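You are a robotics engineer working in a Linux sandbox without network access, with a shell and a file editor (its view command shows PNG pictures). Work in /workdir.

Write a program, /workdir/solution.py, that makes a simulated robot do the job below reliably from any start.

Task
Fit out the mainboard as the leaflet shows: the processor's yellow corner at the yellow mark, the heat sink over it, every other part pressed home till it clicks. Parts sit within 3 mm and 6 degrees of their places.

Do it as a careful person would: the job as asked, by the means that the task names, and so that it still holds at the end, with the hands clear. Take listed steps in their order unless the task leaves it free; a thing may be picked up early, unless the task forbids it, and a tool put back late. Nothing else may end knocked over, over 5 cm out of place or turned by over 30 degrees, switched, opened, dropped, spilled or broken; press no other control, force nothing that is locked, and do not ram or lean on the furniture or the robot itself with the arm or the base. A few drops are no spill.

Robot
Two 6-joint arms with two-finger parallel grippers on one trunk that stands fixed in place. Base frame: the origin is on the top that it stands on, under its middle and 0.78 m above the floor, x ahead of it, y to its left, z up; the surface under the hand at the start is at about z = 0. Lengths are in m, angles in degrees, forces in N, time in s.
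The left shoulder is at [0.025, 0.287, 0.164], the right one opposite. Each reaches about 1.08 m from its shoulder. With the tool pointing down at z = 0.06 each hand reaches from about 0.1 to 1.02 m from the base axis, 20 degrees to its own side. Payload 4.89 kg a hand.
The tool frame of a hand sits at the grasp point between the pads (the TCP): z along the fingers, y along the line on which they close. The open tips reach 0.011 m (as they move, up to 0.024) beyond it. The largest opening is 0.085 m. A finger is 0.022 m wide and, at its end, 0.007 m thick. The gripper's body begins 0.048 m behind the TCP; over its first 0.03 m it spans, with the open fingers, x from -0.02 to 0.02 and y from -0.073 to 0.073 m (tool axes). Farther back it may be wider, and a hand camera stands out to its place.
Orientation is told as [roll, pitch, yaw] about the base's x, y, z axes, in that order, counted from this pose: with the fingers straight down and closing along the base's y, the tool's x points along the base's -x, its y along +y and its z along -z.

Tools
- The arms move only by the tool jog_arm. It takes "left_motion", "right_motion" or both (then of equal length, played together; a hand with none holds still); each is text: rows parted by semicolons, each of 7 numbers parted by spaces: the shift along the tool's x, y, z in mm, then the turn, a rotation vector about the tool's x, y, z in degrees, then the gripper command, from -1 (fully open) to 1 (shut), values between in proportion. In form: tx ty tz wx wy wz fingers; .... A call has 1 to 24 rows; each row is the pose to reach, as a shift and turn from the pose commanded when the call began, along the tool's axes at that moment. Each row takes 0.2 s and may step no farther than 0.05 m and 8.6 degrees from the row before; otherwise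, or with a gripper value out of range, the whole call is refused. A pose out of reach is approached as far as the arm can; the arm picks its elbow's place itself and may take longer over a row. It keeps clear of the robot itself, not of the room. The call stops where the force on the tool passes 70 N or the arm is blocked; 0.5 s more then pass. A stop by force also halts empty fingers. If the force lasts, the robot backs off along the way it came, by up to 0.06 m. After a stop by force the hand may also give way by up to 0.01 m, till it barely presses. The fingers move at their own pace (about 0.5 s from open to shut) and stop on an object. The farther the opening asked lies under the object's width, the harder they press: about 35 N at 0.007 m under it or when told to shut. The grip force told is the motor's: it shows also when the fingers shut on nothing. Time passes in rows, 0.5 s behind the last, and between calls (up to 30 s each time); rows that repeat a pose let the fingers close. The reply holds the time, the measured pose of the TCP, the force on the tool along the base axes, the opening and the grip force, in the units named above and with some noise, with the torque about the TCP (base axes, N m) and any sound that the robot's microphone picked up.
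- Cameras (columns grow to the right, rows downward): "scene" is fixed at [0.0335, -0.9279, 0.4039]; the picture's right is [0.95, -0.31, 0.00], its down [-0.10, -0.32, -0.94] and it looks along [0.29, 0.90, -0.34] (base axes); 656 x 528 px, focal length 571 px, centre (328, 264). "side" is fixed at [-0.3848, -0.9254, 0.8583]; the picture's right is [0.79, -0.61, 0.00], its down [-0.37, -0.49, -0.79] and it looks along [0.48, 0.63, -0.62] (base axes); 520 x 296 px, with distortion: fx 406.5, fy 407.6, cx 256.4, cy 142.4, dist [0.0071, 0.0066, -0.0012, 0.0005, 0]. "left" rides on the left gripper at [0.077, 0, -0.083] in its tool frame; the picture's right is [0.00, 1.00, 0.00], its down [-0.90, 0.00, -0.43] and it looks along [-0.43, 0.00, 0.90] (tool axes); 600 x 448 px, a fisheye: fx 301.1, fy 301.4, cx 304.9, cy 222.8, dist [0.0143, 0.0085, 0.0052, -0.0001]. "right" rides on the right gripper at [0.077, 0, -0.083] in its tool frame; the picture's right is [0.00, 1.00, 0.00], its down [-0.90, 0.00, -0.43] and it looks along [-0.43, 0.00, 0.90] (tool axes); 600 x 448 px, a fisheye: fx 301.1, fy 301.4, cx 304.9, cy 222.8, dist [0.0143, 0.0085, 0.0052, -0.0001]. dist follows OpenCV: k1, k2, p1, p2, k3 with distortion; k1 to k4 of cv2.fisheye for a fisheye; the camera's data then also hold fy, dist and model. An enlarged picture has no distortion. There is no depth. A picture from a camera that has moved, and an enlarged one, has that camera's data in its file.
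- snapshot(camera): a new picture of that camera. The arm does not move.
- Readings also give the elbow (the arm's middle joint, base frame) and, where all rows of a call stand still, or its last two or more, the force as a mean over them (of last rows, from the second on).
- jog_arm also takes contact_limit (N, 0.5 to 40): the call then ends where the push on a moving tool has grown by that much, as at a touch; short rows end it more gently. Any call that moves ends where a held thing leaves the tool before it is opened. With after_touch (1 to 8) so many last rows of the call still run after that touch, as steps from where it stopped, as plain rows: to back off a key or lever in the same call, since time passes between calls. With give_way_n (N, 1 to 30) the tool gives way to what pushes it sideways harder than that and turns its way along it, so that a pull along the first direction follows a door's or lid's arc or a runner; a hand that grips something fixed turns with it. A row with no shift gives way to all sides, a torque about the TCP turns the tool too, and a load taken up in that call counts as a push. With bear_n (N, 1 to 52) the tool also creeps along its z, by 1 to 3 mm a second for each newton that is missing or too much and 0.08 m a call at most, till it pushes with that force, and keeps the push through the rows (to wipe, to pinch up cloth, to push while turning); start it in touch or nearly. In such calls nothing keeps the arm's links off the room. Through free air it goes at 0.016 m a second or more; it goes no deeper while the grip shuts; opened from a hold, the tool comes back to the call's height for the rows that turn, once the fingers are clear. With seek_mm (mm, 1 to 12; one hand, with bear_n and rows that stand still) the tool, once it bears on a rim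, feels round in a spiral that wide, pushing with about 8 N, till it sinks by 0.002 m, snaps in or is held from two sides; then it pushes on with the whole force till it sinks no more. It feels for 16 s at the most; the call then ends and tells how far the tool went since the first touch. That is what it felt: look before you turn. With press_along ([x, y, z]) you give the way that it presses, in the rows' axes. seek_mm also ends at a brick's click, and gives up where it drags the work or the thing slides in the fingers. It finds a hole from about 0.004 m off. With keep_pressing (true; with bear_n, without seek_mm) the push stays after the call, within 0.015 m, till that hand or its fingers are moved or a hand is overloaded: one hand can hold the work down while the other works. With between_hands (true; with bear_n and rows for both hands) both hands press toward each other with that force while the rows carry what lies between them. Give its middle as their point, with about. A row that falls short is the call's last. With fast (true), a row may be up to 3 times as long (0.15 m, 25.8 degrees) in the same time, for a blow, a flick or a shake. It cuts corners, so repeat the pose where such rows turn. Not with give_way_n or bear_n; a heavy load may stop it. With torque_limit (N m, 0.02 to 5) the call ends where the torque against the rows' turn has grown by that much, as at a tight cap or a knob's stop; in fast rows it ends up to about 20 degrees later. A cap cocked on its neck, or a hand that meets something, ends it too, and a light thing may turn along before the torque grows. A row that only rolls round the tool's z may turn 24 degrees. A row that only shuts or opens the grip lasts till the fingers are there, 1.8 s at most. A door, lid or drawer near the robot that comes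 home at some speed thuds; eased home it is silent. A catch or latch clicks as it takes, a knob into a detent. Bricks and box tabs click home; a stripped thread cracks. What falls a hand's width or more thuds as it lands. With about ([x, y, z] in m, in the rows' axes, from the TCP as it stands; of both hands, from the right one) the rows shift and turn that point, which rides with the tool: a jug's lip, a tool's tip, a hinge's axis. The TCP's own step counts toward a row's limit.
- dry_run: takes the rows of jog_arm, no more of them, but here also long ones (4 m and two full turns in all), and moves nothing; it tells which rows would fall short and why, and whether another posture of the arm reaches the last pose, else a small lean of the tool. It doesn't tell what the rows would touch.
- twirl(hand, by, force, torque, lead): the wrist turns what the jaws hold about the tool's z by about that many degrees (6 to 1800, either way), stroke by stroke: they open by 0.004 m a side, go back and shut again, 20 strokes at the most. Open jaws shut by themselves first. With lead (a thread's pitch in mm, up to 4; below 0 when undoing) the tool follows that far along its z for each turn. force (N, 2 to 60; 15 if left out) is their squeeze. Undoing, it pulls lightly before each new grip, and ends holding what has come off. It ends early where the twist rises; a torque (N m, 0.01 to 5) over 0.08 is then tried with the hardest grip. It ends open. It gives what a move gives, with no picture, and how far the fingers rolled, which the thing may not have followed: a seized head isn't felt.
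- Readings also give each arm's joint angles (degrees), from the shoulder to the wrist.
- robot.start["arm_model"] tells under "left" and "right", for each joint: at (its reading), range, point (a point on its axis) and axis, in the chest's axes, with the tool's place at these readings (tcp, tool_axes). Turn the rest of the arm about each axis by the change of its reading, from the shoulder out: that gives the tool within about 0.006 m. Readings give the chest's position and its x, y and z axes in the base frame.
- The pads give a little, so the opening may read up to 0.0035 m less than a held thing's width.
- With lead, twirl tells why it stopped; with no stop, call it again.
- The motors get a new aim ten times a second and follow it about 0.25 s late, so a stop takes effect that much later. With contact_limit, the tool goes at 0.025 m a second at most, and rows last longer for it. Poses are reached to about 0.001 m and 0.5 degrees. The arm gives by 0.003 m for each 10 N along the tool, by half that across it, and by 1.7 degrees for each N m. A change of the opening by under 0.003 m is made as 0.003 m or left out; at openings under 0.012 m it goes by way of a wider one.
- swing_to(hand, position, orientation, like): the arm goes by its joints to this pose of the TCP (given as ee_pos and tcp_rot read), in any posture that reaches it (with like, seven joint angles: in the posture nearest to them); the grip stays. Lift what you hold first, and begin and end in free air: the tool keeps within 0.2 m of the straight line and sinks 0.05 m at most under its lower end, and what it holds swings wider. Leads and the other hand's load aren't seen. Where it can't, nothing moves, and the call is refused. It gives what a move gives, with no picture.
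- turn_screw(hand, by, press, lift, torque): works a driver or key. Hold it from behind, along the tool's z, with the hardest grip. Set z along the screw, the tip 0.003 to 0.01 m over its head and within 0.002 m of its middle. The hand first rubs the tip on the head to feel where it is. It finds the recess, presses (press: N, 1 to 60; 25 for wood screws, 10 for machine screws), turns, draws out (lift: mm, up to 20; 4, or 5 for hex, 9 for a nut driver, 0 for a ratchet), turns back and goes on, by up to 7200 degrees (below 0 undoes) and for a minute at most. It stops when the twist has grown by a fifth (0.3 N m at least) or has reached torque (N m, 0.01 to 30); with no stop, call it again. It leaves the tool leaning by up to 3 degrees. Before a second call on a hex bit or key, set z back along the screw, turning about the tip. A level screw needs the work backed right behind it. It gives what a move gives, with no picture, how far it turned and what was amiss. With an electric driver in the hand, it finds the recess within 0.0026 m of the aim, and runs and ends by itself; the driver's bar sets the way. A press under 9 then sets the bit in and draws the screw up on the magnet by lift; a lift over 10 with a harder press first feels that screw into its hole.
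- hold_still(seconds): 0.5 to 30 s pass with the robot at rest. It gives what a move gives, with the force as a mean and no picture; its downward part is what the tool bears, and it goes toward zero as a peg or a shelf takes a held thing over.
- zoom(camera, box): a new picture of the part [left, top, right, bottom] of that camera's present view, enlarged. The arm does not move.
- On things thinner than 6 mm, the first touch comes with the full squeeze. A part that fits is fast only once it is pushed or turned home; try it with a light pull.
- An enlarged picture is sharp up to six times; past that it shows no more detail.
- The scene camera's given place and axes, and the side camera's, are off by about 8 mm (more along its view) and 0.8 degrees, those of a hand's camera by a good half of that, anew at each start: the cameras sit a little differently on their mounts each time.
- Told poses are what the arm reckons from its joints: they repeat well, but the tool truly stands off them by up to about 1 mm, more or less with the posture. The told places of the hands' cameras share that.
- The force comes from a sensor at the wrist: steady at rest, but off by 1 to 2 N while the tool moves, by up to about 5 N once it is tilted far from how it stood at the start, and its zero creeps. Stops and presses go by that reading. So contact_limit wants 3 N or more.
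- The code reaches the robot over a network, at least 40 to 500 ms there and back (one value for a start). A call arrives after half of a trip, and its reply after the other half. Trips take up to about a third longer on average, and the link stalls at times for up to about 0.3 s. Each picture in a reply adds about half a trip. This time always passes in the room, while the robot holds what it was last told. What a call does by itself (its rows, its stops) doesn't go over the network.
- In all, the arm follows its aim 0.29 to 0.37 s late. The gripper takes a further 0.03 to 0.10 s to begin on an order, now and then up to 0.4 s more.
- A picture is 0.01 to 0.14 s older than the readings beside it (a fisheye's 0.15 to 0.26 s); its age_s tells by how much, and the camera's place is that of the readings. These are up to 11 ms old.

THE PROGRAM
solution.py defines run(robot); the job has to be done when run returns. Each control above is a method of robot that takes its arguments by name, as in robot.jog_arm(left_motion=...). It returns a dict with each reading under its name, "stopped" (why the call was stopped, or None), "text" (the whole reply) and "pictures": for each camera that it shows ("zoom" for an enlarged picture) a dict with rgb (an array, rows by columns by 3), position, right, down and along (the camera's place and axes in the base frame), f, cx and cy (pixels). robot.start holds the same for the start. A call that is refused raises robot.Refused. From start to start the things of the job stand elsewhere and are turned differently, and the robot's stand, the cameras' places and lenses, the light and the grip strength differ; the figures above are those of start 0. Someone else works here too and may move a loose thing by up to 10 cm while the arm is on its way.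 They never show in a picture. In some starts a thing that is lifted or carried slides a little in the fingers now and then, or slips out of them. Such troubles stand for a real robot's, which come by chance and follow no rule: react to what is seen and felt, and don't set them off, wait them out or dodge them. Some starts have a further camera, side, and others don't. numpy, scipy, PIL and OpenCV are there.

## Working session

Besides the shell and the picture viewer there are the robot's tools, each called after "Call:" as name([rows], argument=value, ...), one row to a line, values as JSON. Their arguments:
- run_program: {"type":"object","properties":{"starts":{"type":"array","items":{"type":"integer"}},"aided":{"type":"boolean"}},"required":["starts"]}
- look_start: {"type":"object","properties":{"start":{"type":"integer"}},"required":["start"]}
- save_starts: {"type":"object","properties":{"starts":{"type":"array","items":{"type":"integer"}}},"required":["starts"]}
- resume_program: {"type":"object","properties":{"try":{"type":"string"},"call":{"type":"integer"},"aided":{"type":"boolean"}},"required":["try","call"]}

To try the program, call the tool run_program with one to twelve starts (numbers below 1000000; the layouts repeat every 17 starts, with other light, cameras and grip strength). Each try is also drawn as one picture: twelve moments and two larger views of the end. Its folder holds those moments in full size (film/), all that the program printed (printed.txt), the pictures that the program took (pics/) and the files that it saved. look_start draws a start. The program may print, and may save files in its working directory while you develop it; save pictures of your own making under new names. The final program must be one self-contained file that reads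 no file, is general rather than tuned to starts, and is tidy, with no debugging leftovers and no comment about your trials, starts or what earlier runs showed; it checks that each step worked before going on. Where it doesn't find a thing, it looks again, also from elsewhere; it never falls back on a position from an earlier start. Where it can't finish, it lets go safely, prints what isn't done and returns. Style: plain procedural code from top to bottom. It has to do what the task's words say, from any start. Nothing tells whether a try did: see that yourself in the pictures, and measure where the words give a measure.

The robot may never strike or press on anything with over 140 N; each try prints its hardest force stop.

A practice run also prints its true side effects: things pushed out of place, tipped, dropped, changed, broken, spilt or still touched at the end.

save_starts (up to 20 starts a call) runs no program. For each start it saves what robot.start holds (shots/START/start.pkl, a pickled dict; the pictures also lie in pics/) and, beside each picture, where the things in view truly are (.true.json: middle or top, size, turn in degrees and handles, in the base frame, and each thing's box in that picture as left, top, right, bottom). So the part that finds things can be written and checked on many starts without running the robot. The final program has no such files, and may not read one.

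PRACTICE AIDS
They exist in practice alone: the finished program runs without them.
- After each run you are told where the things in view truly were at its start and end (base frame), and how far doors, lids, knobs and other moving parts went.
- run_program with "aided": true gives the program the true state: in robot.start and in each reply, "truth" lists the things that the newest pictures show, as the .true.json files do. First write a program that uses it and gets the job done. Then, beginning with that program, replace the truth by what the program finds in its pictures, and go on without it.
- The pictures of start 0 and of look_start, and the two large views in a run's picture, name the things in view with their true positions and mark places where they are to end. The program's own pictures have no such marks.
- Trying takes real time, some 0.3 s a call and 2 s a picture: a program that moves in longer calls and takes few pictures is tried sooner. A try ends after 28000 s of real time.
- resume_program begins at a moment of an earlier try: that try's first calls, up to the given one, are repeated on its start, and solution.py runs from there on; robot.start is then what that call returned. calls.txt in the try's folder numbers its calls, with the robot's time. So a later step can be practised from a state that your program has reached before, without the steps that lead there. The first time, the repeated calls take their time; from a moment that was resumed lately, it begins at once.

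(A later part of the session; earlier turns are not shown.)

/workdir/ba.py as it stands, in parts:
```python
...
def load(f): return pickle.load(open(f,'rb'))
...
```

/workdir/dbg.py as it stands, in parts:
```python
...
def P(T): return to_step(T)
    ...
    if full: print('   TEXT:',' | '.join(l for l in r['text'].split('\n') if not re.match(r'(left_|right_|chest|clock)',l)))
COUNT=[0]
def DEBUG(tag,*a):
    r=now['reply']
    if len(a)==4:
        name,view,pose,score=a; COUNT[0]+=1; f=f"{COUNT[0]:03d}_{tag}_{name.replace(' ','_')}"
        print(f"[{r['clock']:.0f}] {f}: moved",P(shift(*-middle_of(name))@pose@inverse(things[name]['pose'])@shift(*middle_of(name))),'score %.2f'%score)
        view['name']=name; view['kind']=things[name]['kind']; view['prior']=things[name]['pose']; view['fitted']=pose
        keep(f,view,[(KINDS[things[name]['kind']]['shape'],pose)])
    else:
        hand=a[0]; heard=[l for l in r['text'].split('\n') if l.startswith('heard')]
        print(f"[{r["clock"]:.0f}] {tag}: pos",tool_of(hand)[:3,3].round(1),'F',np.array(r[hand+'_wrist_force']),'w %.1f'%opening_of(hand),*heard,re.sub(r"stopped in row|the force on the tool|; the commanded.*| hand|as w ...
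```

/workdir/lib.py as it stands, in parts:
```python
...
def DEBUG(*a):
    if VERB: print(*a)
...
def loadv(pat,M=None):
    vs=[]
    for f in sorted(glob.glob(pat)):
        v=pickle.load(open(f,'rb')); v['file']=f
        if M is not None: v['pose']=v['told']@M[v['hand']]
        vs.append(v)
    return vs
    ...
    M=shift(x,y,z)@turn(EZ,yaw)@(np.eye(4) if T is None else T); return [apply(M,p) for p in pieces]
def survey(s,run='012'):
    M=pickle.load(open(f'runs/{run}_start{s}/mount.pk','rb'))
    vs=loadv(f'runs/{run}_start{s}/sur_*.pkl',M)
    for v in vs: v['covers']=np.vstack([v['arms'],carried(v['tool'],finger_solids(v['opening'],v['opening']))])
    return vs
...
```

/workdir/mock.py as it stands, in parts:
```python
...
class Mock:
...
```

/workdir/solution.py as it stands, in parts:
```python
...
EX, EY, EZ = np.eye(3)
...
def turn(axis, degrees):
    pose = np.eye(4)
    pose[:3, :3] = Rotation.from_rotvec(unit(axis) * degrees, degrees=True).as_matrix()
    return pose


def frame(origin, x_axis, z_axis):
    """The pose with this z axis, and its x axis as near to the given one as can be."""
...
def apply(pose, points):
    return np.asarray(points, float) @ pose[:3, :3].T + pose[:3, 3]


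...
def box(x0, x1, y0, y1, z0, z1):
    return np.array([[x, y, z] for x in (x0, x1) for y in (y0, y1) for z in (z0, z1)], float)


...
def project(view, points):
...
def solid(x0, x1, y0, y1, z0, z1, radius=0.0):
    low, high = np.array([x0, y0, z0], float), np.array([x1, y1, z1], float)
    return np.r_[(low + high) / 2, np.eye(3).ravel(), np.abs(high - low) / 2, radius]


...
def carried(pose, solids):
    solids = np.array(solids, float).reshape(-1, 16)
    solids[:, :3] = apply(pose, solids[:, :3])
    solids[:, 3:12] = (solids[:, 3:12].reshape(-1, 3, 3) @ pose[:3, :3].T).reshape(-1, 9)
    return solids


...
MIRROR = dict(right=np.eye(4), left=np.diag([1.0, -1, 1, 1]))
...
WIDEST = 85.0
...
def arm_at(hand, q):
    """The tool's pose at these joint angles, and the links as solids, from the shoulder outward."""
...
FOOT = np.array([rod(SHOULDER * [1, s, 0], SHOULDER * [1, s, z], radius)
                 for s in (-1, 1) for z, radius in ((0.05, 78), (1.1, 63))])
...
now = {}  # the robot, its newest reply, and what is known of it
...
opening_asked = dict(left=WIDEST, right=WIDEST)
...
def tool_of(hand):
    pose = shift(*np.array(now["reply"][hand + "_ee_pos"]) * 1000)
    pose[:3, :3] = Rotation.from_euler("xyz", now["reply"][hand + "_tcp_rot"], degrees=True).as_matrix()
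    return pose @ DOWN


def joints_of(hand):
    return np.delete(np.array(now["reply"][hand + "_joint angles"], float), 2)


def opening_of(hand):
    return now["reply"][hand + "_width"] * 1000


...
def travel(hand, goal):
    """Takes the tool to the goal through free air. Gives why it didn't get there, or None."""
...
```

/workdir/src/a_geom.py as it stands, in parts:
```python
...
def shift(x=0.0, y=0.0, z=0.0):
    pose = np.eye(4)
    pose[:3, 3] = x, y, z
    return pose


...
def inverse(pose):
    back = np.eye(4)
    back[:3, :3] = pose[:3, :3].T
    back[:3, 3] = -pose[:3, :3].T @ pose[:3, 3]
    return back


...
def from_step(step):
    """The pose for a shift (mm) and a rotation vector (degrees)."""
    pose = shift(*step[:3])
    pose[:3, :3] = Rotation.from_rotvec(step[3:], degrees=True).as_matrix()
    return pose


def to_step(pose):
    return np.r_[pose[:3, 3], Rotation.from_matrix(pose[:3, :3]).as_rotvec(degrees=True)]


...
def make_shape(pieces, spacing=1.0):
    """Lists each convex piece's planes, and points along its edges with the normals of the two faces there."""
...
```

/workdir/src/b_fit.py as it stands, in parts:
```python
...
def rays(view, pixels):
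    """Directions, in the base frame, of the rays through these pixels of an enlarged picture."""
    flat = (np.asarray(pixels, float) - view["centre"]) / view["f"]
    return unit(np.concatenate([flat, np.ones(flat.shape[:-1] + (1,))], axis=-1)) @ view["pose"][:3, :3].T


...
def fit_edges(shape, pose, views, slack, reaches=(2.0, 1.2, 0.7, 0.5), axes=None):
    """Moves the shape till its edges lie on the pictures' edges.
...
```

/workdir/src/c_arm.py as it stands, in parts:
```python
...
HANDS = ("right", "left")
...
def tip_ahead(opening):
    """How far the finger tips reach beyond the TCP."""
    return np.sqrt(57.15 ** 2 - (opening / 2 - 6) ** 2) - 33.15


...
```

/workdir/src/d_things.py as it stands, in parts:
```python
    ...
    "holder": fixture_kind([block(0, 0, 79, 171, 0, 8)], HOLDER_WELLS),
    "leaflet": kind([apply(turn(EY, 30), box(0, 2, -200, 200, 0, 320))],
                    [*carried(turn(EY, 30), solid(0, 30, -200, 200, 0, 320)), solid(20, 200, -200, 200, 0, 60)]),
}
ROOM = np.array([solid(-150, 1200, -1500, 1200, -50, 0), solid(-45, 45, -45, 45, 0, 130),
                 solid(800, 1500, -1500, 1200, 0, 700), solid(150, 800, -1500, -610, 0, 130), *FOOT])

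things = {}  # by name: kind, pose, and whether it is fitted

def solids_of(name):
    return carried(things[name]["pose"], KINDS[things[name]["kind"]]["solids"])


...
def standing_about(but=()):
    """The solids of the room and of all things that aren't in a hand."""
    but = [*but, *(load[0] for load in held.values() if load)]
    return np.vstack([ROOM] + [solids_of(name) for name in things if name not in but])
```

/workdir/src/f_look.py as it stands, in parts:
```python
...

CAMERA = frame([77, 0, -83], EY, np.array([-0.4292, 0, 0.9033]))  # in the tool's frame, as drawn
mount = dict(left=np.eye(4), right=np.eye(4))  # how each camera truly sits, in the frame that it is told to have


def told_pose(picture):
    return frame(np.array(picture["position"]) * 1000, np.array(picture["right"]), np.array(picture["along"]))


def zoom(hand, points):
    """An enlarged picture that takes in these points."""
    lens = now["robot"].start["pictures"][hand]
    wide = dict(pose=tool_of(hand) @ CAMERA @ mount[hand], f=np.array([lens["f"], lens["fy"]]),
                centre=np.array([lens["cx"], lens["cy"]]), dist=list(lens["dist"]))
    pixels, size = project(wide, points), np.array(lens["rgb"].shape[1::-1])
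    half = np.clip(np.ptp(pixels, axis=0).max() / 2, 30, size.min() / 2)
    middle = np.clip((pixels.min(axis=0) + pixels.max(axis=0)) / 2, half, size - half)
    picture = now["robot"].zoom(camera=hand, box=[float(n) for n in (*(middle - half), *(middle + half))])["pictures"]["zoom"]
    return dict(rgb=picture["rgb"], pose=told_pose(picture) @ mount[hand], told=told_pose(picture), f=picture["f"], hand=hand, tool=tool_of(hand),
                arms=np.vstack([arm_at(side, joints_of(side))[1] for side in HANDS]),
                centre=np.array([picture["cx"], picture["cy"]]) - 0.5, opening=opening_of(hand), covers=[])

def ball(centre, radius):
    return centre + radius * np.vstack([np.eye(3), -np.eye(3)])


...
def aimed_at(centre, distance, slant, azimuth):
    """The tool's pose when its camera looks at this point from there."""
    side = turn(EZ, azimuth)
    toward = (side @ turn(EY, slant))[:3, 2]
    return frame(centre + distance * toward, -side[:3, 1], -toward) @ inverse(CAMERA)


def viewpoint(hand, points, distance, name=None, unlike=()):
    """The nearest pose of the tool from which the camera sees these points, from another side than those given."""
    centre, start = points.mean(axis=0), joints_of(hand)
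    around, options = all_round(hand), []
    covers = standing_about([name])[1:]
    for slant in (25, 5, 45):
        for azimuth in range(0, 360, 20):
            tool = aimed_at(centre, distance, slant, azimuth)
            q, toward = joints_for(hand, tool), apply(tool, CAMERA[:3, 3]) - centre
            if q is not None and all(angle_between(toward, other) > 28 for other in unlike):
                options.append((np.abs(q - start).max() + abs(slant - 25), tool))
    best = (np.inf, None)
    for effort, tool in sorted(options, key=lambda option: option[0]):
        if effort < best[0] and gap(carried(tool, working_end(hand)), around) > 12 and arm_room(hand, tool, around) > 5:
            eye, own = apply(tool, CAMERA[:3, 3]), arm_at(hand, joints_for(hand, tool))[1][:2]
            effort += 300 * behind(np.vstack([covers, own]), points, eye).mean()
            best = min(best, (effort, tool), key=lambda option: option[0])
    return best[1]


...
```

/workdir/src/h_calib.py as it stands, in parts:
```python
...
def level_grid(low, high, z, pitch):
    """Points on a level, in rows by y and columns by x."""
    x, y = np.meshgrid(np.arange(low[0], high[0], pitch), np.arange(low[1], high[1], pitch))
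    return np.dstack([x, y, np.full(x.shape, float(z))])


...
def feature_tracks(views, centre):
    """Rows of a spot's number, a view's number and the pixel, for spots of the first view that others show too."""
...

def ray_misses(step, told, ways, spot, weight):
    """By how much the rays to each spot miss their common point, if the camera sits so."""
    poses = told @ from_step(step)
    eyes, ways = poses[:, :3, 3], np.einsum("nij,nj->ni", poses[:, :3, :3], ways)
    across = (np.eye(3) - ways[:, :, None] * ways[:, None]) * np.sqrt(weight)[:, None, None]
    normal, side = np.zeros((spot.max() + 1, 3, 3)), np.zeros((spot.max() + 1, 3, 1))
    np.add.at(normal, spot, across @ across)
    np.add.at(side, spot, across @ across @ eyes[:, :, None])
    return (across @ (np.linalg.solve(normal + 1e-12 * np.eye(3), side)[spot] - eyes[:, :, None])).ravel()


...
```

View /workdir/v/s.png

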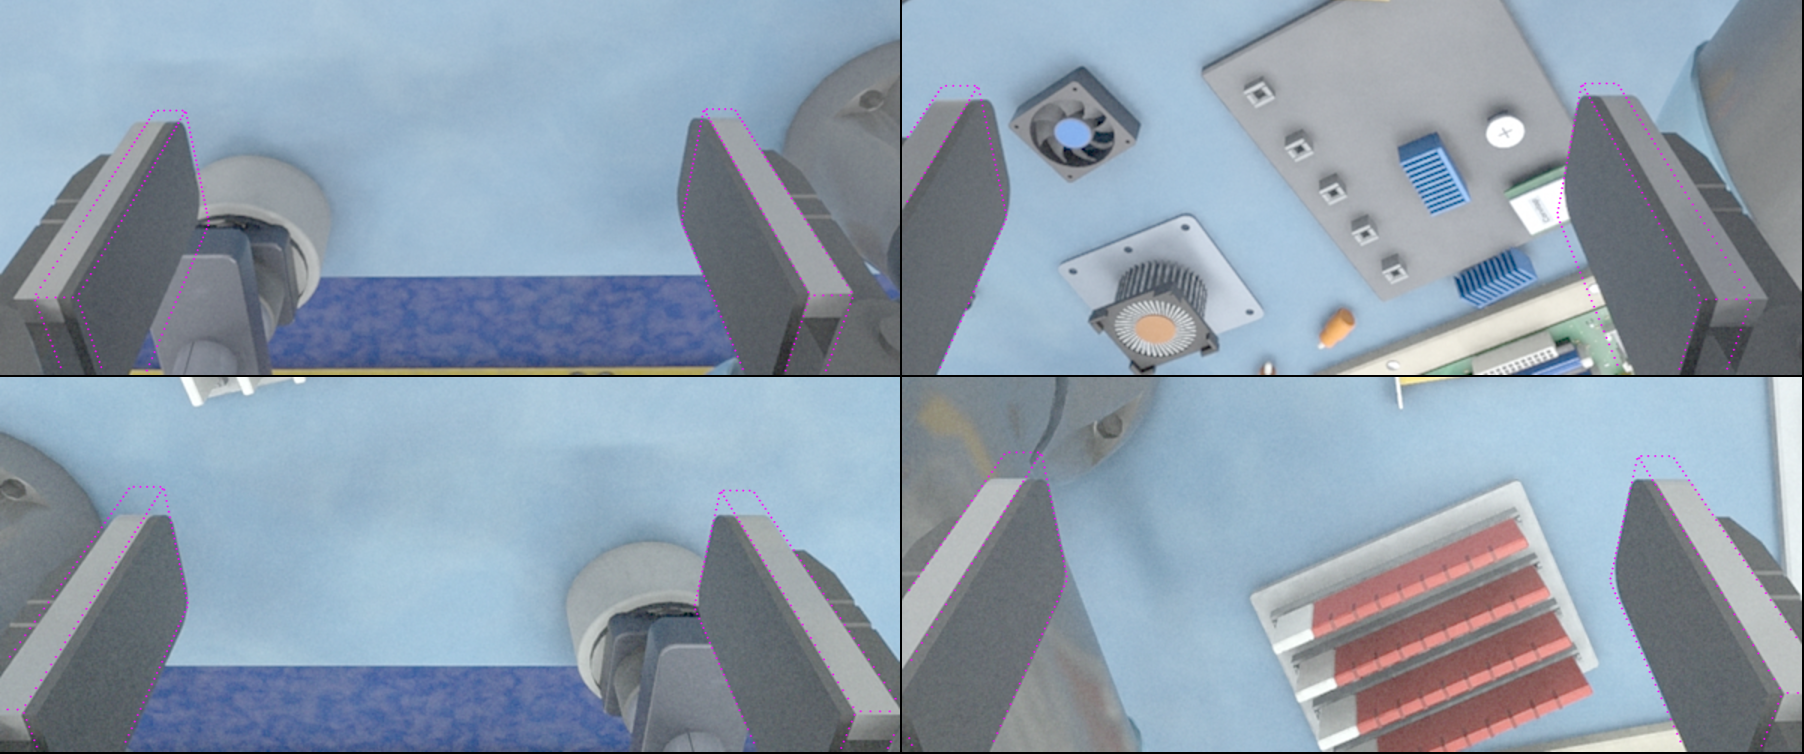

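```bash
cd /workdir; cat > t6.py <<'EOF'
exec(open('lib.py').read())
tip=tip_ahead(85)
def pad(sd): return np.array([[x,sd*y,z] for y in(42.5,49) for x,z in((-11,tip-37.5),(11,tip-37.5),(11,tip-4),(9,tip-1),(7,tip),(-7,tip),(-9,tip-1),(-11,tip-4))])
for s,h in((0,'right'),(0,'left'),(1,'right')):
    vs=[dict(v,pose=inverse(v['tool'])@v['pose'],covers=[]) for v in survey(s) if v['hand']==h]
    for v in vs:
        r=[]
        for sd in(-1,1):
            p,sc=fit_edges(make_shape([pad(sd)],.7),np.eye(4),[v],(3,3,.01,.01,.01,.01),(3,2,1.2,.7,.5)); r+=[*p[:2,3],sc]
        print(s,h,np.array(r),'g',-v['tool'][2,:3],'c',v['centre'],'f %.1f'%v['f'],to_step(inverse(CAMERA)@inverse(v['tool'])@v['told']))
EOF
(ulimit -v 2500000; python3 -u t6.py 2>&1 | tail -28)
```

```text
0 right [ 0.57 -0.37  0.72  0.76 -1.32  0.66] g [-0.01  0.    1.  ] c [298.  342.7] f 452.3 [-1.32  0.21  0.47 -0.18  0.07  0.14]
0 right [ 0.59  0.32  0.63  0.89 -1.26  0.58] g [0.34 0.   0.94] c [276.7 231.4] f 492.3 [-0.85  0.57  1.06 -0.05  0.07  0.12]
0 right [-0.07  0.13  0.83  0.33 -1.08  0.64] g [-0.01 -0.01  1.  ] c [278.3 286.3] f 585.9 [-0.58  0.97  1.04 -0.12 -0.08  0.04]
0 right [ 0.38  1.47  0.61  0.96 -0.41  0.55] g [ 0.33 -0.    0.94] c [317.9 293.8] f 395.0 [ 0.07  0.31  1.91 -0.12  0.06  0.02]
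0 right [-0.11  1.6   0.68  0.25  0.25  0.58] g [-0.01 -0.    1.  ] c [287.4 342.1] f 458.7 [ 0.64  1.2   1.12  0.05 -0.01  0.11]
0 right [1.24 2.49 0.64 1.45 0.85 0.53] g [ 0.33 -0.    0.94] c [318.4 227.9] f 490.9 [ 1.3   0.13  0.75  0.05 -0.03  0.05]
0 right [0.38 1.82 0.78 0.37 0.6  0.69] g [-0.01  0.01  1.  ] c [263.4 313.9] f 524.8 [ 0.65  0.8   0.85 -0.02  0.12  0.18]
0 right [ 0.21  0.28  0.84  0.32 -1.07  0.59] g [-0.01 -0.    1.  ] c [275.9 288.4] f 585.2 [-0.68  0.98  1.12 -0.05  0.02  0.12]
0 left [ 0.62 -0.85  0.84 -0.02 -0.49  0.83] g [-0.01  0.    1.  ] c [300.5 345.6] f 453.7 [-0.14  0.41  0.71 -0.17 -0.08  0.03]
0 left [ 0.87 -1.18  0.59  0.04 -0.45  0.67] g [ 0.34 -0.    0.94] c [319.3 227.6] f 493.9 [-0.31  0.43  0.09 -0.06 -0.1   0.03]
0 left [ 0.59 -1.31  0.78 -0.24 -0.6   0.72] g [-0.01 -0.    1.  ] c [324.4 287.4] f 581.9 [-0.52  0.65  0.12 -0.05 -0.04  0.1 ]
0 left [ 1.45 -0.97  0.77  0.89 -0.43  0.7 ] g [ 0.34 -0.    0.94] c [281.3 297.8] f 396.2 [-0.01 -0.23  0.21 -0.06 -0.15  0.02]
0 left [ 1.52 -1.38  0.72  0.92 -1.05  0.75] g [-0.01  0.    1.  ] c [285.1 342.7] f 462.9 [-0.82 -0.2   0.35 -0.03 -0.05  0.03]
0 left [ 1.69 -0.97  0.7   1.24 -0.18  0.72] g [ 0.34 -0.    0.94] c [355.1 257.9] f 443.9 [-0.14 -0.52 -0.29 -0.02 -0.04 -0.06]
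0 left [ 1.2  -1.    0.87  0.48 -0.48  0.87] g [-0.35 -0.    0.94] c [297.6 314.4] f 488.4 [-0.26  0.11  0.17 -0.04 -0.06  0.05]
0 left [ 1.27 -1.22  0.7   0.56 -0.64  0.67] g [0.34 0.   0.94] c [279.4 295.7] f 393.7 [-0.42  0.05  0.17 -0.03 -0.1   0.02]
1 right [ 0.67 -0.75  0.81  0.57 -1.55  0.84] g [-0.01  0.    1.  ] c [299.1 344. ] f 453.4 [-1.22  0.03  0.83 -0.17  0.02  0.09]
1 right [ 0.59 -0.03  0.69  0.96 -1.32  0.58] g [ 0.34 -0.    0.94] c [280.1 228.4] f 495.2 [-0.53  0.43  1.08  0.04 -0.03 -0.01]
1 right [-0.17  0.08  0.82  0.34 -0.67  0.72] g [-0.01 -0.01  1.  ] c [279.  284.4] f 586.4 [-0.07  0.84  0.9  -0.05 -0.11 -0.06]
1 right [ 1.04  0.86  0.55  1.21 -0.62  0.65] g [0.33 0.   0.94] c [318.7 293.9] f 393.9 [ 0.44 -0.24  1.61 -0.12 -0.13  0.07]
1 right [-0.12  0.93  0.7   0.26 -0.03  0.61] g [-0.01 -0.    1.  ] c [287.7 342. ] f 459.1 [ 0.64  0.86  1.18 -0.02 -0.08 -0.04]
1 right [1.43 1.89 0.77 1.45 0.84 0.76] g [ 0.34 -0.    0.94] c [318.9 229.6] f 492.6 [ 1.11 -0.28  0.66 -0.07  0.04 -0.03]
1 right [0.32 1.26 0.73 0.36 0.62 0.85] g [-0. -0.  1.] c [265.2 314.2] f 524.8 [ 0.91  0.51  0.65 -0.04  0.02  0.06]
1 right [ 0.15  0.01  0.85  0.3  -0.8   0.73] g [-0.01 -0.01  1.  ] c [278.5 287.9] f 586.7 [-0.14  0.78  0.84  0.   -0.07  0.09]
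```

```bash
cd /workdir; cat > t5.py <<'EOF'
exec(open('lib.py').read())
def solve(vs,rows,mode):
    h=vs[0]['hand']; J=rows[:,1].astype(int)
    spot=np.unique(rows[:,0],return_inverse=True)[1]
    ways=np.array([rays(dict(vs[j],pose=np.eye(4)),p) for j,p in zip(J,rows[:,2:])])
    told=np.array([v['told'] for v in vs]); rig=np.array([v['tool']@CAMERA for v in vs])
    w=np.ones(len(rows))
    def poses(x):
        p=told.copy()
        if mode=='tool': return rig
        if mode=='toolpos': p[:,:3,3]=rig[:,:3,3]
        if mode=='alpha': p[:,:3,3]+=x[6]*(rig-told)[:,:3,3]
        return p
    def res(x): return np.r_[ray_misses(x[:6],poses(x)[J],ways,spot,w),x[6:]*.01]
    x=np.zeros(7)
    for tol in(3,1,.7,.5):
        f=least_squares(res,x,max_nfev=6); x=f.x; e=np.linalg.norm(f.fun[:3*len(rows)].reshape(-1,3),axis=1)/np.sqrt(w); w=1/(1+(e/tol)**2)**2
    print(' ',mode,x,np.array([np.median(e[J==j]) for j in range(len(vs))]))
for s in range(2):
    for h in HANDS:
        vs=loadv(f'runs/012_start{s}/cal_{h}?.pkl'); rows=feature_tracks(vs,np.array([355.,0,12])); print(s,h)
        for m in('none','tool','toolpos','alpha'): solve(vs,rows,m)
        if s==0: print(np.array([(v['tool']@CAMERA-v['told'])[:3,3] for v in vs]).T)
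EOF
python3 t5.py
```

```text
0 right
  none [ 2.57 -1.81  0.71 -0.36 -0.17  0.23  0.  ] [0.18 0.18 0.36 0.35 0.16 0.63 0.19 0.13 0.17]
  tool [ 2.43 -1.39  0.65 -0.34 -0.14  0.43  0.  ] [0.15 0.11 0.19 0.15 0.08 0.08 0.09 0.09 0.33]
  toolpos [ 2.95 -1.51  0.31 -0.31 -0.27  0.35  0.  ] [0.3  0.15 0.4  0.39 0.1  0.27 0.13 0.12 0.47]
  alpha [ 2.74 -1.68  0.56 -0.34 -0.21  0.28  0.46] [0.22 0.16 0.4  0.39 0.12 0.45 0.14 0.11 0.28]
[[ 0.18  0.36  0.28  0.06  0.12 -0.18  0.2   0.23  0.46]
 [-0.96 -1.05 -1.3  -1.39 -1.51 -0.88 -1.56 -1.28 -1.22]
 [ 0.86  0.57  0.64  0.51  0.43  0.74  0.58  0.65  0.8 ]]
0 left
  none [ 0.07 -2.34  6.62 -0.24  0.49  0.16  0.  ] [0.3  0.31 0.34 0.16 0.1  0.73 0.21 0.12 0.25]
  tool [ 0.5  -1.91  7.05 -0.17  0.27  0.09  0.  ] [0.24 0.21 0.16 0.13 0.14 0.29 0.14 0.12 0.12]
  toolpos [-0.18 -2.53  7.04 -0.26  0.53  0.17  0.  ] [0.35 0.3  0.6  0.15 0.19 0.39 0.18 0.17 0.23]
  alpha [-0.08 -2.47  6.9  -0.25  0.51  0.16  0.64] [0.34 0.28 0.47 0.14 0.15 0.47 0.17 0.14 0.25]
[[ 0.58  0.07  0.66  0.64  0.33  0.47  0.59  0.71  0.65]
 [-0.38 -0.41 -0.32 -0.59 -0.32 -0.32 -0.17 -0.65 -0.3 ]
 [-0.14  0.07  0.13 -0.06  0.17  0.28  0.18  0.16 -0.1 ]]
1 right
  none [-4.22 -2.69  6.74 -0.01  0.87  0.27  0.  ] [0.14 0.12 0.23 0.1  0.11 0.3  0.08 0.09 0.11]
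  tool [-4.43 -2.23  6.6   0.01  0.92  0.38  0.  ] [0.08 0.16 0.15 0.1  0.06 0.21 0.09 0.05 0.13]
  toolpos [-4.03 -2.52  6.11 -0.01  0.81  0.32  0.  ] [0.13 0.16 0.29 0.2  0.16 0.14 0.13 0.09 0.15]
  alpha [-4.15 -2.63  6.52 -0.01  0.85  0.29  0.36] [0.14 0.09 0.25 0.13 0.11 0.23 0.06 0.08 0.1 ]
1 left
  none [-2.66 -0.37  3.03 -0.01  0.24 -0.28  0.  ] [0.09 0.15 0.29 0.25 0.06 0.09 0.26 0.1  0.26]
  tool [-2.8   0.1   2.07 -0.04  0.27 -0.26  0.  ] [0.08 0.06 0.1  0.07 0.12 0.21 0.2  0.09 0.1 ]
  toolpos [-3.    0.37  1.41  0.1   0.32 -0.32  0.  ] [0.1  0.21 0.08 0.35 0.14 0.11 0.2  0.1  0.29]
  alpha [-2.78 -0.12  2.49  0.03  0.26 -0.29  0.35] [0.08 0.17 0.19 0.28 0.08 0.09 0.23 0.09 0.26]
```

```bash
cd /workdir; python3 - <<'EOF'
s=open('lib.py').read()
s=s.replace("v['file']=f\n","v['file']=f; v['told']=v['tool']@CAMERA\n")
open('lib.py','w').write(s)
EOF
cat > t5.py <<'EOF'
exec(open('lib.py').read())
tip=tip_ahead(85)
def pad(sd): return np.array([[x,sd*y,z] for y in(42.5,49) for x,z in((-11,tip-37.5),(11,tip-37.5),(11,tip-4),(9,tip-1),(7,tip),(-7,tip),(-9,tip-1),(-11,tip-4))])
PADS=make_shape([pad(-1),pad(1)],.7)
def pts(step,told,ways,spot,weight):
    poses = told @ from_step(step)
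    eyes, ways = poses[:, :3, 3], np.einsum("nij,nj->ni", poses[:, :3, :3], ways)
    across = (np.eye(3) - ways[:, :, None] * ways[:, None]) * np.sqrt(weight)[:, None, None]
    normal, side = np.zeros((spot.max() + 1, 3, 3)), np.zeros((spot.max() + 1, 3, 1))
    np.add.at(normal, spot, across @ across); np.add.at(side, spot, across @ across @ eyes[:, :, None])
    return np.linalg.solve(normal + 1e-12 * np.eye(3), side)[:,:,0]
def solve(vs,rows,mode,sv):
    h=vs[0]['hand']; J=rows[:,1].astype(int)
    spot=np.unique(rows[:,0],return_inverse=True)[1]
    ways=np.array([rays(dict(vs[j],pose=np.eye(4)),p) for j,p in zip(J,rows[:,2:])])
    told=np.array([v['told'] for v in vs]); w=np.ones(len(rows)); n=3*len(vs)*(mode=='free')
    def poses(x): return np.array([shift(*d) for d in x[6:].reshape(-1,3)])@told if n else told
    def res(x): return np.r_[ray_misses(x[:6],poses(x)[J],ways,spot,w),x[6:]*.3]
    x=np.zeros(6+n)
    for tol in(3,1,.7,.5):
        f=least_squares(res,x,max_nfev=6); x=f.x; e=np.linalg.norm(f.fun[:3*len(rows)].reshape(-1,3),axis=1)/np.sqrt(w); w=1/(1+(e/tol)**2)**2
    z=pts(x[:6],poses(x)[J],ways,spot,w)[:,2]; m=np.median(z)
    for k in range(20): m=np.average(z,weights=np.exp(-((z-m)/.4)**2))
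    fv=[dict(v,pose=CAMERA@from_step(x[:6]),covers=[]) for v in sv]
    p,sc=fit_edges(PADS,np.eye(4),fv,(3,3,3,.01,.01,1),(3,2,1.2,.7,.5))
    print(' ',mode,x[:6],'e %.2f z %.2f'%(np.median(e),m),'fingers',P(p)[[0,1,2,5]],'%.2f'%sc)
    return from_step(x[:6])
for s in range(4):
    M={}
    for h in HANDS:
        vs=loadv(f'runs/012_start{s}/cal_{h}?.pkl'); rows=feature_tracks(vs,np.array([355.,0,12])); print(s,h); sv=loadv(f'runs/012_start{s}/sur_{h}?.pkl')
        for m in('free','none'): M[h]=solve(vs,rows,m,sv)
    pickle.dump(M,open(f'runs/012_start{s}/mount.pk','wb'))
EOF
python3 t5.py
```

```text
0 right
  free [ 2.49 -1.15  1.18 -0.29 -0.14  0.55] e 0.05 z 11.86 fingers [-0.01  0.16  1.09  0.14] 0.78
  none [ 2.43 -1.39  0.65 -0.34 -0.14  0.43] e 0.12 z 11.94 fingers [ 0.36  0.17  0.64 -0.01] 0.77
0 left
  free [ 1.25 -1.58  8.33 -0.09  0.07  0.1 ] e 0.05 z 11.64 fingers [0.31 0.01 0.96 0.17] 0.75
  none [ 0.5  -1.91  7.05 -0.17  0.27  0.09] e 0.17 z 11.87 fingers [ 1.05 -0.33 -0.17  0.24] 0.74
1 right
  free [-4.08 -2.32  7.36  0.01  0.84  0.49] e 0.04 z 12.22 fingers [0.06 0.04 0.96 0.1 ] 0.79
  none [-4.43 -2.23  6.6   0.01  0.92  0.38] e 0.10 z 12.58 fingers [ 0.31 -0.1   0.23 -0.02] 0.79
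1 left
  free [-3.11  0.4   2.53  0.02  0.33 -0.44] e 0.04 z 12.24 fingers [ 0.26 -0.06  0.43 -0.05] 0.78
  none [-2.8   0.1   2.07 -0.04  0.27 -0.26] e 0.10 z 12.25 fingers [0.64 0.03 0.06 0.15] 0.78
2 right
  free [ 2.78 -0.77 -6.4  -0.2   0.11 -0.04] e 0.03 z 12.11 fingers [0.11 0.06 0.83 0.07] 0.77
  none [ 2.76 -0.74 -7.13 -0.19  0.1  -0.21] e 0.14 z 12.22 fingers [ 0.41  0.1   0.17 -0.14] 0.77
2 left
  free [ 2.93 -1.03  9.46  0.39 -0.15  0.32] e 0.04 z 11.93 fingers [ 0.21  0.    0.96 -0.01] 0.77
  none [ 3.25 -0.94  8.58  0.39 -0.22  0.4 ] e 0.12 z 12.23 fingers [0.51 0.14 0.12 0.07] 0.77
3 right
  free [ 1.32  2.94 -1.63 -0.48 -0.57 -0.27] e 0.06 z 12.52 fingers [-0.03  0.28  0.24  0.  ] 0.73
  none [ 1.81  2.18 -2.84 -0.68 -0.69 -0.3 ] e 0.19 z 12.74 fingers [ 0.9   0.54 -0.78 -0.07] 0.73
3 left
  free [-0.6  -1.91 -2.31  0.24  0.5  -0.11] e 0.04 z 12.60 fingers [ 0.5   0.07 -0.36 -0.11] 0.76
  none [-0.88 -2.73 -3.01 -0.    0.57 -0.12] e 0.14 z 13.00 fingers [ 1.22 -0.06 -0.97 -0.1 ] 0.76
```

```bash
cd /workdir
cat > t7.py <<'EOF'
exec(open('lib.py').read())
for s in range(4):
  for h in HANDS:
    out=[]
    for v in loadv(f'runs/012_start{s}/sur_{h}?.pkl'):
        a=v['rgb'].reshape(-1,3).astype(float); m=(a[:,2]>1.25*a[:,0])&(a[:,1]>1.15*a[:,0])&(a[:,1]>70); out.append(np.median(a[m],axis=0))
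    print(s,h,*np.array(out).astype(int))
EOF
python3 t7.py
```

```text
0 right [ 91 129 165] [ 96 137 174] [ 95 134 171] [ 91 126 159] [102 141 179] [102 144 182] [ 94 131 167] [104 146 185]
0 left [ 95 139 173] [ 90 131 165] [ 95 138 173] [ 97 142 178] [ 98 143 177] [ 92 135 168] [109 156 193] [100 146 182]
1 right [ 89 122 156] [ 87 120 154] [ 83 112 143] [101 134 165] [ 89 119 148] [101 134 166] [ 86 115 144] [ 80 109 139]
1 left [ 83 117 152] [ 79 113 148] [ 82 115 151] [ 88 123 160] [109 148 185] [ 92 126 160] [ 91 124 161] [ 85 118 153]
2 right [ 75 104 138] [ 72 100 134] [ 77 106 141] [ 89 120 155] [ 84 113 147] [ 84 113 147] [ 80 108 142] [ 78 107 141]
2 left [ 87 121 156] [ 81 113 148] [ 89 124 159] [ 88 123 158] [ 96 131 166] [ 98 135 172] [ 86 119 149] [ 93 128 162]
3 right [ 97 140 175] [ 84 122 155] [ 93 132 166] [110 154 190] [ 90 127 158] [ 91 128 159] [ 92 131 164] [ 98 138 173]
3 left [ 97 137 173] [ 93 132 167] [ 89 126 162] [ 98 138 175] [102 142 177] [ 99 138 174] [103 142 179] [100 141 179]
```

```bash
cd /workdir; python3 - <<'EOF'
s=open('src/f_look.py').read()
a=s.index('CAMERA = frame'); b=s.index('def ball(')
s=s[:a]+'''CAMERA = frame([77, 0, -83], EY, np.array([-0.4292, 0, 0.9033]))  # in the tool's frame, as drawn
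mount = dict(left=CAMERA, right=CAMERA)  # how each camera truly sits


def zoom(hand, points):
    """An enlarged picture that takes in these points."""
    lens, tool = now["robot"].start["pictures"][hand], tool_of(hand)
    wide = dict(pose=tool @ mount[hand], f=np.array([lens["f"], lens["fy"]]),
                centre=np.array([lens["cx"], lens["cy"]]), dist=list(lens["dist"]))
    pixels, size = project(wide, points), np.array(lens["rgb"].shape[1::-1])
    half = np.clip(np.ptp(pixels, axis=0).max() / 2, 30, size.min() / 2)
    middle = np.clip((pixels.min(axis=0) + pixels.max(axis=0)) / 2, half, size - half)
    picture = now["robot"].zoom(camera=hand, box=[float(n) for n in (*(middle - half), *(middle + half))])["pictures"]["zoom"]
    return dict(rgb=picture["rgb"], pose=wide["pose"], f=picture["f"], centre=np.array([picture["cx"], picture["cy"]]) - 0.5,
                hand=hand, tool=tool, opening=opening_of(hand), covers=[],
                arms=np.vstack([arm_at(side, joints_of(side))[1] for side in HANDS]))


'''+s[b:]
s=s.replace('def viewpoint(hand, points, distance, name=None, unlike=()):','def viewpoint(hand, points, distance, name=None, unlike=(), slants=(25, 5, 45)):')
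s=s.replace('for slant in (25, 5, 45):','for slant in slants:').replace('abs(slant - 25), tool','3 * abs(slant - slants[0]), tool')
open('src/f_look.py','w').write(s)
s=open('src/d_things.py').read()
s=s.replace('''[apply(turn(EY, 30), box(0, 2, -200, 200, 0, 320))],
                    [*carried(turn(EY, 30), solid(0, 30, -200, 200, 0, 320)), solid(20, 200, -200, 200, 0, 60)]),''',
'''[apply(turn(EY, 26), box(0, 1.5, -208, 208, 0, 315)), box(0, 192, -208, 208, 0, 1.5)],
                    [*carried(turn(EY, 25), solid(0, 16, -208, 208, 0, 325)), solid(0, 192, -208, 208, 0, 2),
                     solid(100, 192, -170, 170, 0, 200)]),''')
s=s.replace('''solid(150, 800, -1500, -610, 0, 130), *FOOT])''','''solid(150, 800, -1500, -610, 0, 130),
                 solid(520, 800, -1500, -640, 0, 300), *FOOT])
LEAFLET_ZONE = carried(shift(530) @ turn(EY, 24), solid(0, 250, -350, 350, 0, 335))  # kept clear of till it is found''')
s=s.replace('''    return np.vstack([ROOM] + [solids_of(name) for name in things if name not in but])''','''    return np.vstack([ROOM] + [solids_of(name) for name in things if name not in but]
                     + ([] if "leaflet" in things else [LEAFLET_ZONE]))''')
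open('src/d_things.py','w').write(s)
s=open('src/h_calib.py').read()
s=s[:s.index('def ray_misses')]+'''def ray_misses(guess, tools, seen_in, ways, spot, weight):
    """By how much the rays to each spot miss their common point.

    The guess holds how the camera sits, and how far the tool stood off its reading at each view.
    """
    poses, offsets = tools @ CAMERA @ from_step(guess[:6]), guess[6:].reshape(-1, 3)
    eyes, ways = (poses[:, :3, 3] + offsets)[seen_in, :, None], poses[seen_in, :3, :3] @ ways[:, :, None]
    across = (np.eye(3) - ways * ways.transpose(0, 2, 1)) * np.sqrt(weight)[:, None, None]
    normal, side = np.zeros((spot.max() + 1, 3, 3)), np.zeros((spot.max() + 1, 3, 1))
    np.add.at(normal, spot, across @ across)
    np.add.at(side, spot, across @ across @ eyes)
    points = np.linalg.solve(normal + 1e-12 * np.eye(3), side)
    return np.r_[(across @ (points[spot] - eyes)).ravel(), 0.3 * offsets.ravel()]


def fit_mount(views, centre):
    """How the camera sits, from views of the board; None where they don't agree."""
    rows = feature_tracks(views, centre)
    if len(rows) < 150:
        return None
    spot, seen_in = np.unique(rows[:, 0], return_inverse=True)[1], rows[:, 1].astype(int)
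    ways = np.array([rays(dict(views[n], pose=np.eye(4)), pixel) for n, pixel in zip(seen_in, rows[:, 2:])])
    tools, guess, weight = np.array([view["tool"] for view in views]), np.zeros(6 + 3 * len(views)), np.ones(len(rows))
    for tolerance in (3, 1, 0.5, 0.3, 0.3):
        fit = least_squares(ray_misses, guess, args=(tools, seen_in, ways, spot, weight), max_nfev=6)
        guess, miss = fit.x, np.linalg.norm(fit.fun.reshape(-1, 3)[:len(rows)], axis=1) / np.sqrt(weight)
        weight = 1 / (1 + (miss / tolerance) ** 2) ** 2
    DEBUG("mount", guess[:6], len(rows), np.median(miss), np.abs(guess[6:]).max())
    return CAMERA @ from_step(guess[:6]) if np.median(miss) < 0.25 else None


PAD_OUTLINE = [(side * x + 0.1, tip_ahead(WIDEST) + z) for side in (-1, 1)
               for x, z in ((11, -36.7), (11, -3.2), (9, -0.2), (7, 0.8))]
OPEN_PADS = make_shape([np.array([[x, side * y, z] for x, z in PAD_OUTLINE for y in (42.5, 49)]) for side in (-1, 1)], 0.7)


def tied_to_fingers(camera, views):
    """Shifts the camera so that the open fingers are where these pictures show them."""
    seen = [dict(view, pose=camera, covers=[]) for view in views]
    pose, score = fit_edges(OPEN_PADS, np.eye(4), seen, (2, 2, 2, 0, 0, 0), (3, 2, 1.2, 0.7, 0.5))
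    DEBUG("fingers", pose[:3, 3], score)
    return inverse(pose) @ camera if score > 0.4 else camera


# From where the board is looked at: the point aimed at, counted from its middle, the distance, slant and azimuth.
BOARD_VIEWS = [(0, 0, 290, 5, 180), (-70, 60, 220, 25, 140), (50, 70, 185, 25, 100), (0, 0, 210, 35, 70),
               (40, -40, 280, 5, 40), (-20, 0, 180, 10, 110), (0, 0, 180, 25, 180), (-50, -50, 300, 30, 160),
               (-60, -70, 200, 40, 220), (60, -60, 240, 20, 260), (-30, 40, 180, 10, 300), (0, 0, 260, 25, 325)]


def calibrate(hand, centre, wide_views):
    """Finds out how this hand's camera sits. Tells whether that worked."""
    side, views = 1 if hand == "right" else -1, []
    for x, y, distance, slant, azimuth in BOARD_VIEWS:
        if travel(hand, aimed_at(centre + [x, side * y, 0], distance, slant, side * azimuth)) is None:
            views.append(zoom(hand, ball(centre, 90 if views else 105)))
            DEBUG("save", f"cal_{hand}{len(views):02d}", views[-1])
    camera = fit_mount(views, centre) if len(views) > 4 else None
    if camera is not None:
        mount[hand] = tied_to_fingers(camera, wide_views)
    return camera is not None


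# Over which points the right hand looks at the bench; the left one looks at their mirror images.
STATIONS = [(640, -480), (640, -310), (490, -100), (490, -290), (490, -480), (340, -480), (340, -290), (340, -100),
            (170, -100), (180, -280), (200, -480)]


def survey(hand):
    """Pictures of this hand's half of the bench, from above."""
    views, opening_asked[hand] = [], WIDEST
    for x, y in STATIONS:
        centre = apply(MIRROR[hand], [x, y, 0])
        patch = level_grid(centre - 130, centre + 131, 10, 65).reshape(-1, 3)
        tool = viewpoint(hand, patch, 390, slants=(0, 15, 30))
        if tool is not None and travel(hand, tool) is None:
            views.append(zoom(hand, ball(centre, 200)))
    return views
'''
open('src/h_calib.py','w').write(s)
s=open('dbg.py').read()
s=s.replace("    if len(a)==4:\n","    if tag=='save': save(*a)\n    elif tag in PLAIN: print(f\"[{r['clock']:.0f}]\",tag,*[round(float(x),2) if isinstance(x,float) else x for x in a])\n    elif len(a)==4:\n")
s=s.replace("COUNT=[0]","COUNT=[0]; PLAIN=('mount','fingers','note')\ndef save(tag,v): pickle.dump({k:x for k,x in v.items() if k not in('edges','tints')},open(tag+'.pkl','wb'))")
open('dbg.py','w').write(s)
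s=open('lib.py').read()
s=s.replace("v['told']@M[v['hand']]","v['tool']@M[v['hand']]")
open('lib.py','w').write(s)
EOF
cat > e5.py <<'EOF'
def run(robot):
    now.update(robot=robot,reply=robot.start)
    for hand in HANDS:
        vs=survey(hand); print(hand,len(vs),now['reply']['clock'])
        for k,v in enumerate(vs): save(f'sur_{hand}{k:02d}',v)
        print(calibrate(hand,np.array([355.,0,12]),vs))
        if hand=='right':
            for k,(az,sl) in enumerate(((0,30),(90,35),(180,30),(270,35))):
                c=np.array([335.,-285,10])
                if travel(hand,aimed_at(c,230,sl,az)) is None: save(f'tray{k}',zoom(hand,ball(c,130)))
    pickle.dump(mount,open('mount.pk','wb'))
EOF
sed -i 's/^def survey(/def load_survey(/; s/run=.012./run="013"/' lib.py
./mk.sh dbg.py e5.py; cat > t3.py <<'EOF'
import time,pickle,sys
exec(open('solution.py').read()); exec(open('mock.py').read())
def zoom(hand,points): now['robot'].pics+=1; T=tool_of(hand); print('  ',hand,(T@CAMERA)[:3,3].round(0),(T@CAMERA)[:3,2].round(2),joints_of(hand).round(0)); return {}
def fit_mount(*a): return None
def save(*a): pass
m=Mock(pickle.load(open(f'shots/{sys.argv[1]}/start.pkl','rb'))); t0=time.time(); run(m); print(m.rows,m.calls,m.pics,m.r['clock'],time.time()-t0)
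EOF
python3 t3.py 5; rm -f mount.pk
```

```text
   right [ 640. -480.  400.] [-0.  0. -1.] [ -13.   -1.  109.  131.  101. -155.]
   right [ 640. -310.  400.] [-0. -0. -1.] [   3.   -1.  109.  131.  100. -159.]
   right [ 490. -100.  400.] [-0. -0. -1.] [  30.   -7.  114.  129.  102. -153.]
   right [ 490. -290.  400.] [-0. -0. -1.] [   8.  -21.  124.  126.  102. -154.]
   right [ 490. -480.  400.] [-0. -0. -1.] [ -12.  -19.  122.  121.  109. -135.]
   right [ 340. -480.  400.] [-0. -0. -1.] [ -14.  -37.  129.  102.  113. -116.]
   right [ 340. -290.  400.] [-0. -0. -1.] [  14.  -44.  133.  111.  104. -148.]
   right [ 340. -100.  400.] [-0. -0. -1.] [  36.  -27.  128.  125.   97. -166.]
   right [ 170. -100.  400.] [-0. -0. -1.] [  54.  -44.  134.  115.   96. -168.]
   right [ 180. -280.  400.] [-0. -0. -1.] [  47.  -55.  133.   88.  113. -115.]
   right [ 200. -480.  400.] [-0.  0. -1.] [-22. -48. 128.  77. 115. -81.]
right 11 32.6
   right [330.  -0. 301.] [ 0.09 -0.   -1.  ] [33. 13. 96. 92. 79. 32.]
   right [214. 120. 211.] [ 0.32 -0.27 -0.91] [ 52.  12. 111. 123.  90.  92.]
   right [391. 147. 180.] [ 0.07 -0.42 -0.91] [ 42.  22. 102. 125.  90. 122.]
   right [396. 113. 184.] [-0.2  -0.54 -0.82] [ 43.  18. 103. 112.  94. 154.]
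   right [414. -24. 291.] [-0.07 -0.06 -1.  ] [ 31.  -6. 128. 142.  87. 172.]
   right [324.  29. 189.] [ 0.06 -0.16 -0.98] [ 31.   7. 127. 137.  75. 101.]
   right [279.  -0. 175.] [ 0.42 -0.   -0.91] [ 40.  12. 116. 129.  90.  40.]
   right [164.   1. 272.] [ 0.47 -0.17 -0.87] [ 50.  -7. 120. 115.  94.  70.]
   right [ 197. -153.  165.] [ 0.49  0.41 -0.77] [ 37. -10. 144. 148.  89.  -3.]
   right [ 401. -141.  238.] [ 0.06  0.34 -0.94] [ 31.   7. 112. 116.  94. -49.]
   right [341.  13. 189.] [-0.09  0.15 -0.98] [ 54.  20. 106. 120. 104. -65.]
   right [445. -63. 248.] [-0.35  0.24 -0.91] [  36.    7.  111.  118.   90. -109.]
False
   right [ 335. -153.  198.] [-0.   -0.57 -0.82] [ 16. -15. 136. 118.  99. 106.]
   right [ 220. -285.  209.] [ 0.5   0.   -0.87] [  0. -34. 147. 118.  90.   0.]
   right [ 335. -417.  198.] [-0.    0.57 -0.82] [ -18.  -30.  144.  111.   81. -108.]
   left [640. 480. 400.] [ 0. -0. -1.] [-34.   5.  96.  99.  65.  86.]
   left [640. 310. 400.] [ 0. -0. -1.] [ -9.  -4. 112. 130.  78. 153.]
   left [490. 100. 400.] [ 0. -0. -1.] [ 10. -11. 116. 122.  71. 133.]
   left [490. 290. 400.] [ 0. -0. -1.] [-10. -28. 128. 123.  78. 152.]
   left [490. 480. 400.] [ 0.  0. -1.] [-29. -29. 129. 125.  86. 172.]
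   left [435. 515. 387.] [-0.24 -0.09 -0.97] [-40. -35. 125. 100.  86. 160.]
   left [340. 290. 400.] [-0.  0. -1.] [-22. -59. 135.  95.  73. 140.]
   left [340. 100. 400.] [-0.  0. -1.] [ 11. -28. 125. 106.  66. 113.]
   left [170. 100. 400.] [ 0.  0. -1.] [ 18. -46. 129.  88.  65.  99.]
   left [198. 181. 387.] [-0.04  0.25 -0.97] [  1. -55. 128.  74.  80. 101.]
   left [298. 311. 348.] [-0.25  0.43 -0.87] [-25. -49. 129.  79.  95.  95.]
left 11 111.6
   left [330.   0. 301.] [ 0.09  0.   -1.  ] [33. 13. 96. 92. 79. 32.]
   left [ 214. -120.  211.] [ 0.32  0.27 -0.91] [ 52.  12. 111. 123.  90.  92.]
   left [ 391. -147.  180.] [ 0.07  0.42 -0.91] [ 42.  22. 102. 125.  90. 122.]
   left [ 396. -113.  184.] [-0.2   0.54 -0.82] [ 43.  18. 103. 112.  94. 154.]
   left [414.  24. 291.] [-0.07  0.06 -1.  ] [ 31.  -6. 128. 142.  87. 172.]
   left [324. -29. 189.] [ 0.06  0.16 -0.98] [ 31.   7. 127. 137.  75. 101.]
   left [279.   0. 175.] [ 0.42  0.   -0.91] [ 40.  12. 116. 129.  90.  40.]
   left [164.  -1. 272.] [ 0.47  0.17 -0.87] [ 50.  -7. 120. 115.  94.  70.]
   left [197. 153. 165.] [ 0.49 -0.41 -0.77] [ 37. -10. 144. 148.  89.  -3.]
   left [401. 141. 238.] [ 0.06 -0.34 -0.94] [ 31.   7. 112. 116.  94. -49.]
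   left [341. -13. 189.] [-0.09 -0.15 -0.98] [ 54.  20. 106. 120. 104. -65.]
   left [445.  63. 248.] [-0.35 -0.24 -0.91] [  36.    7.  111.  118.   90. -109.]
False
492 54 49 141.60000000000002 3.549060106277466
```

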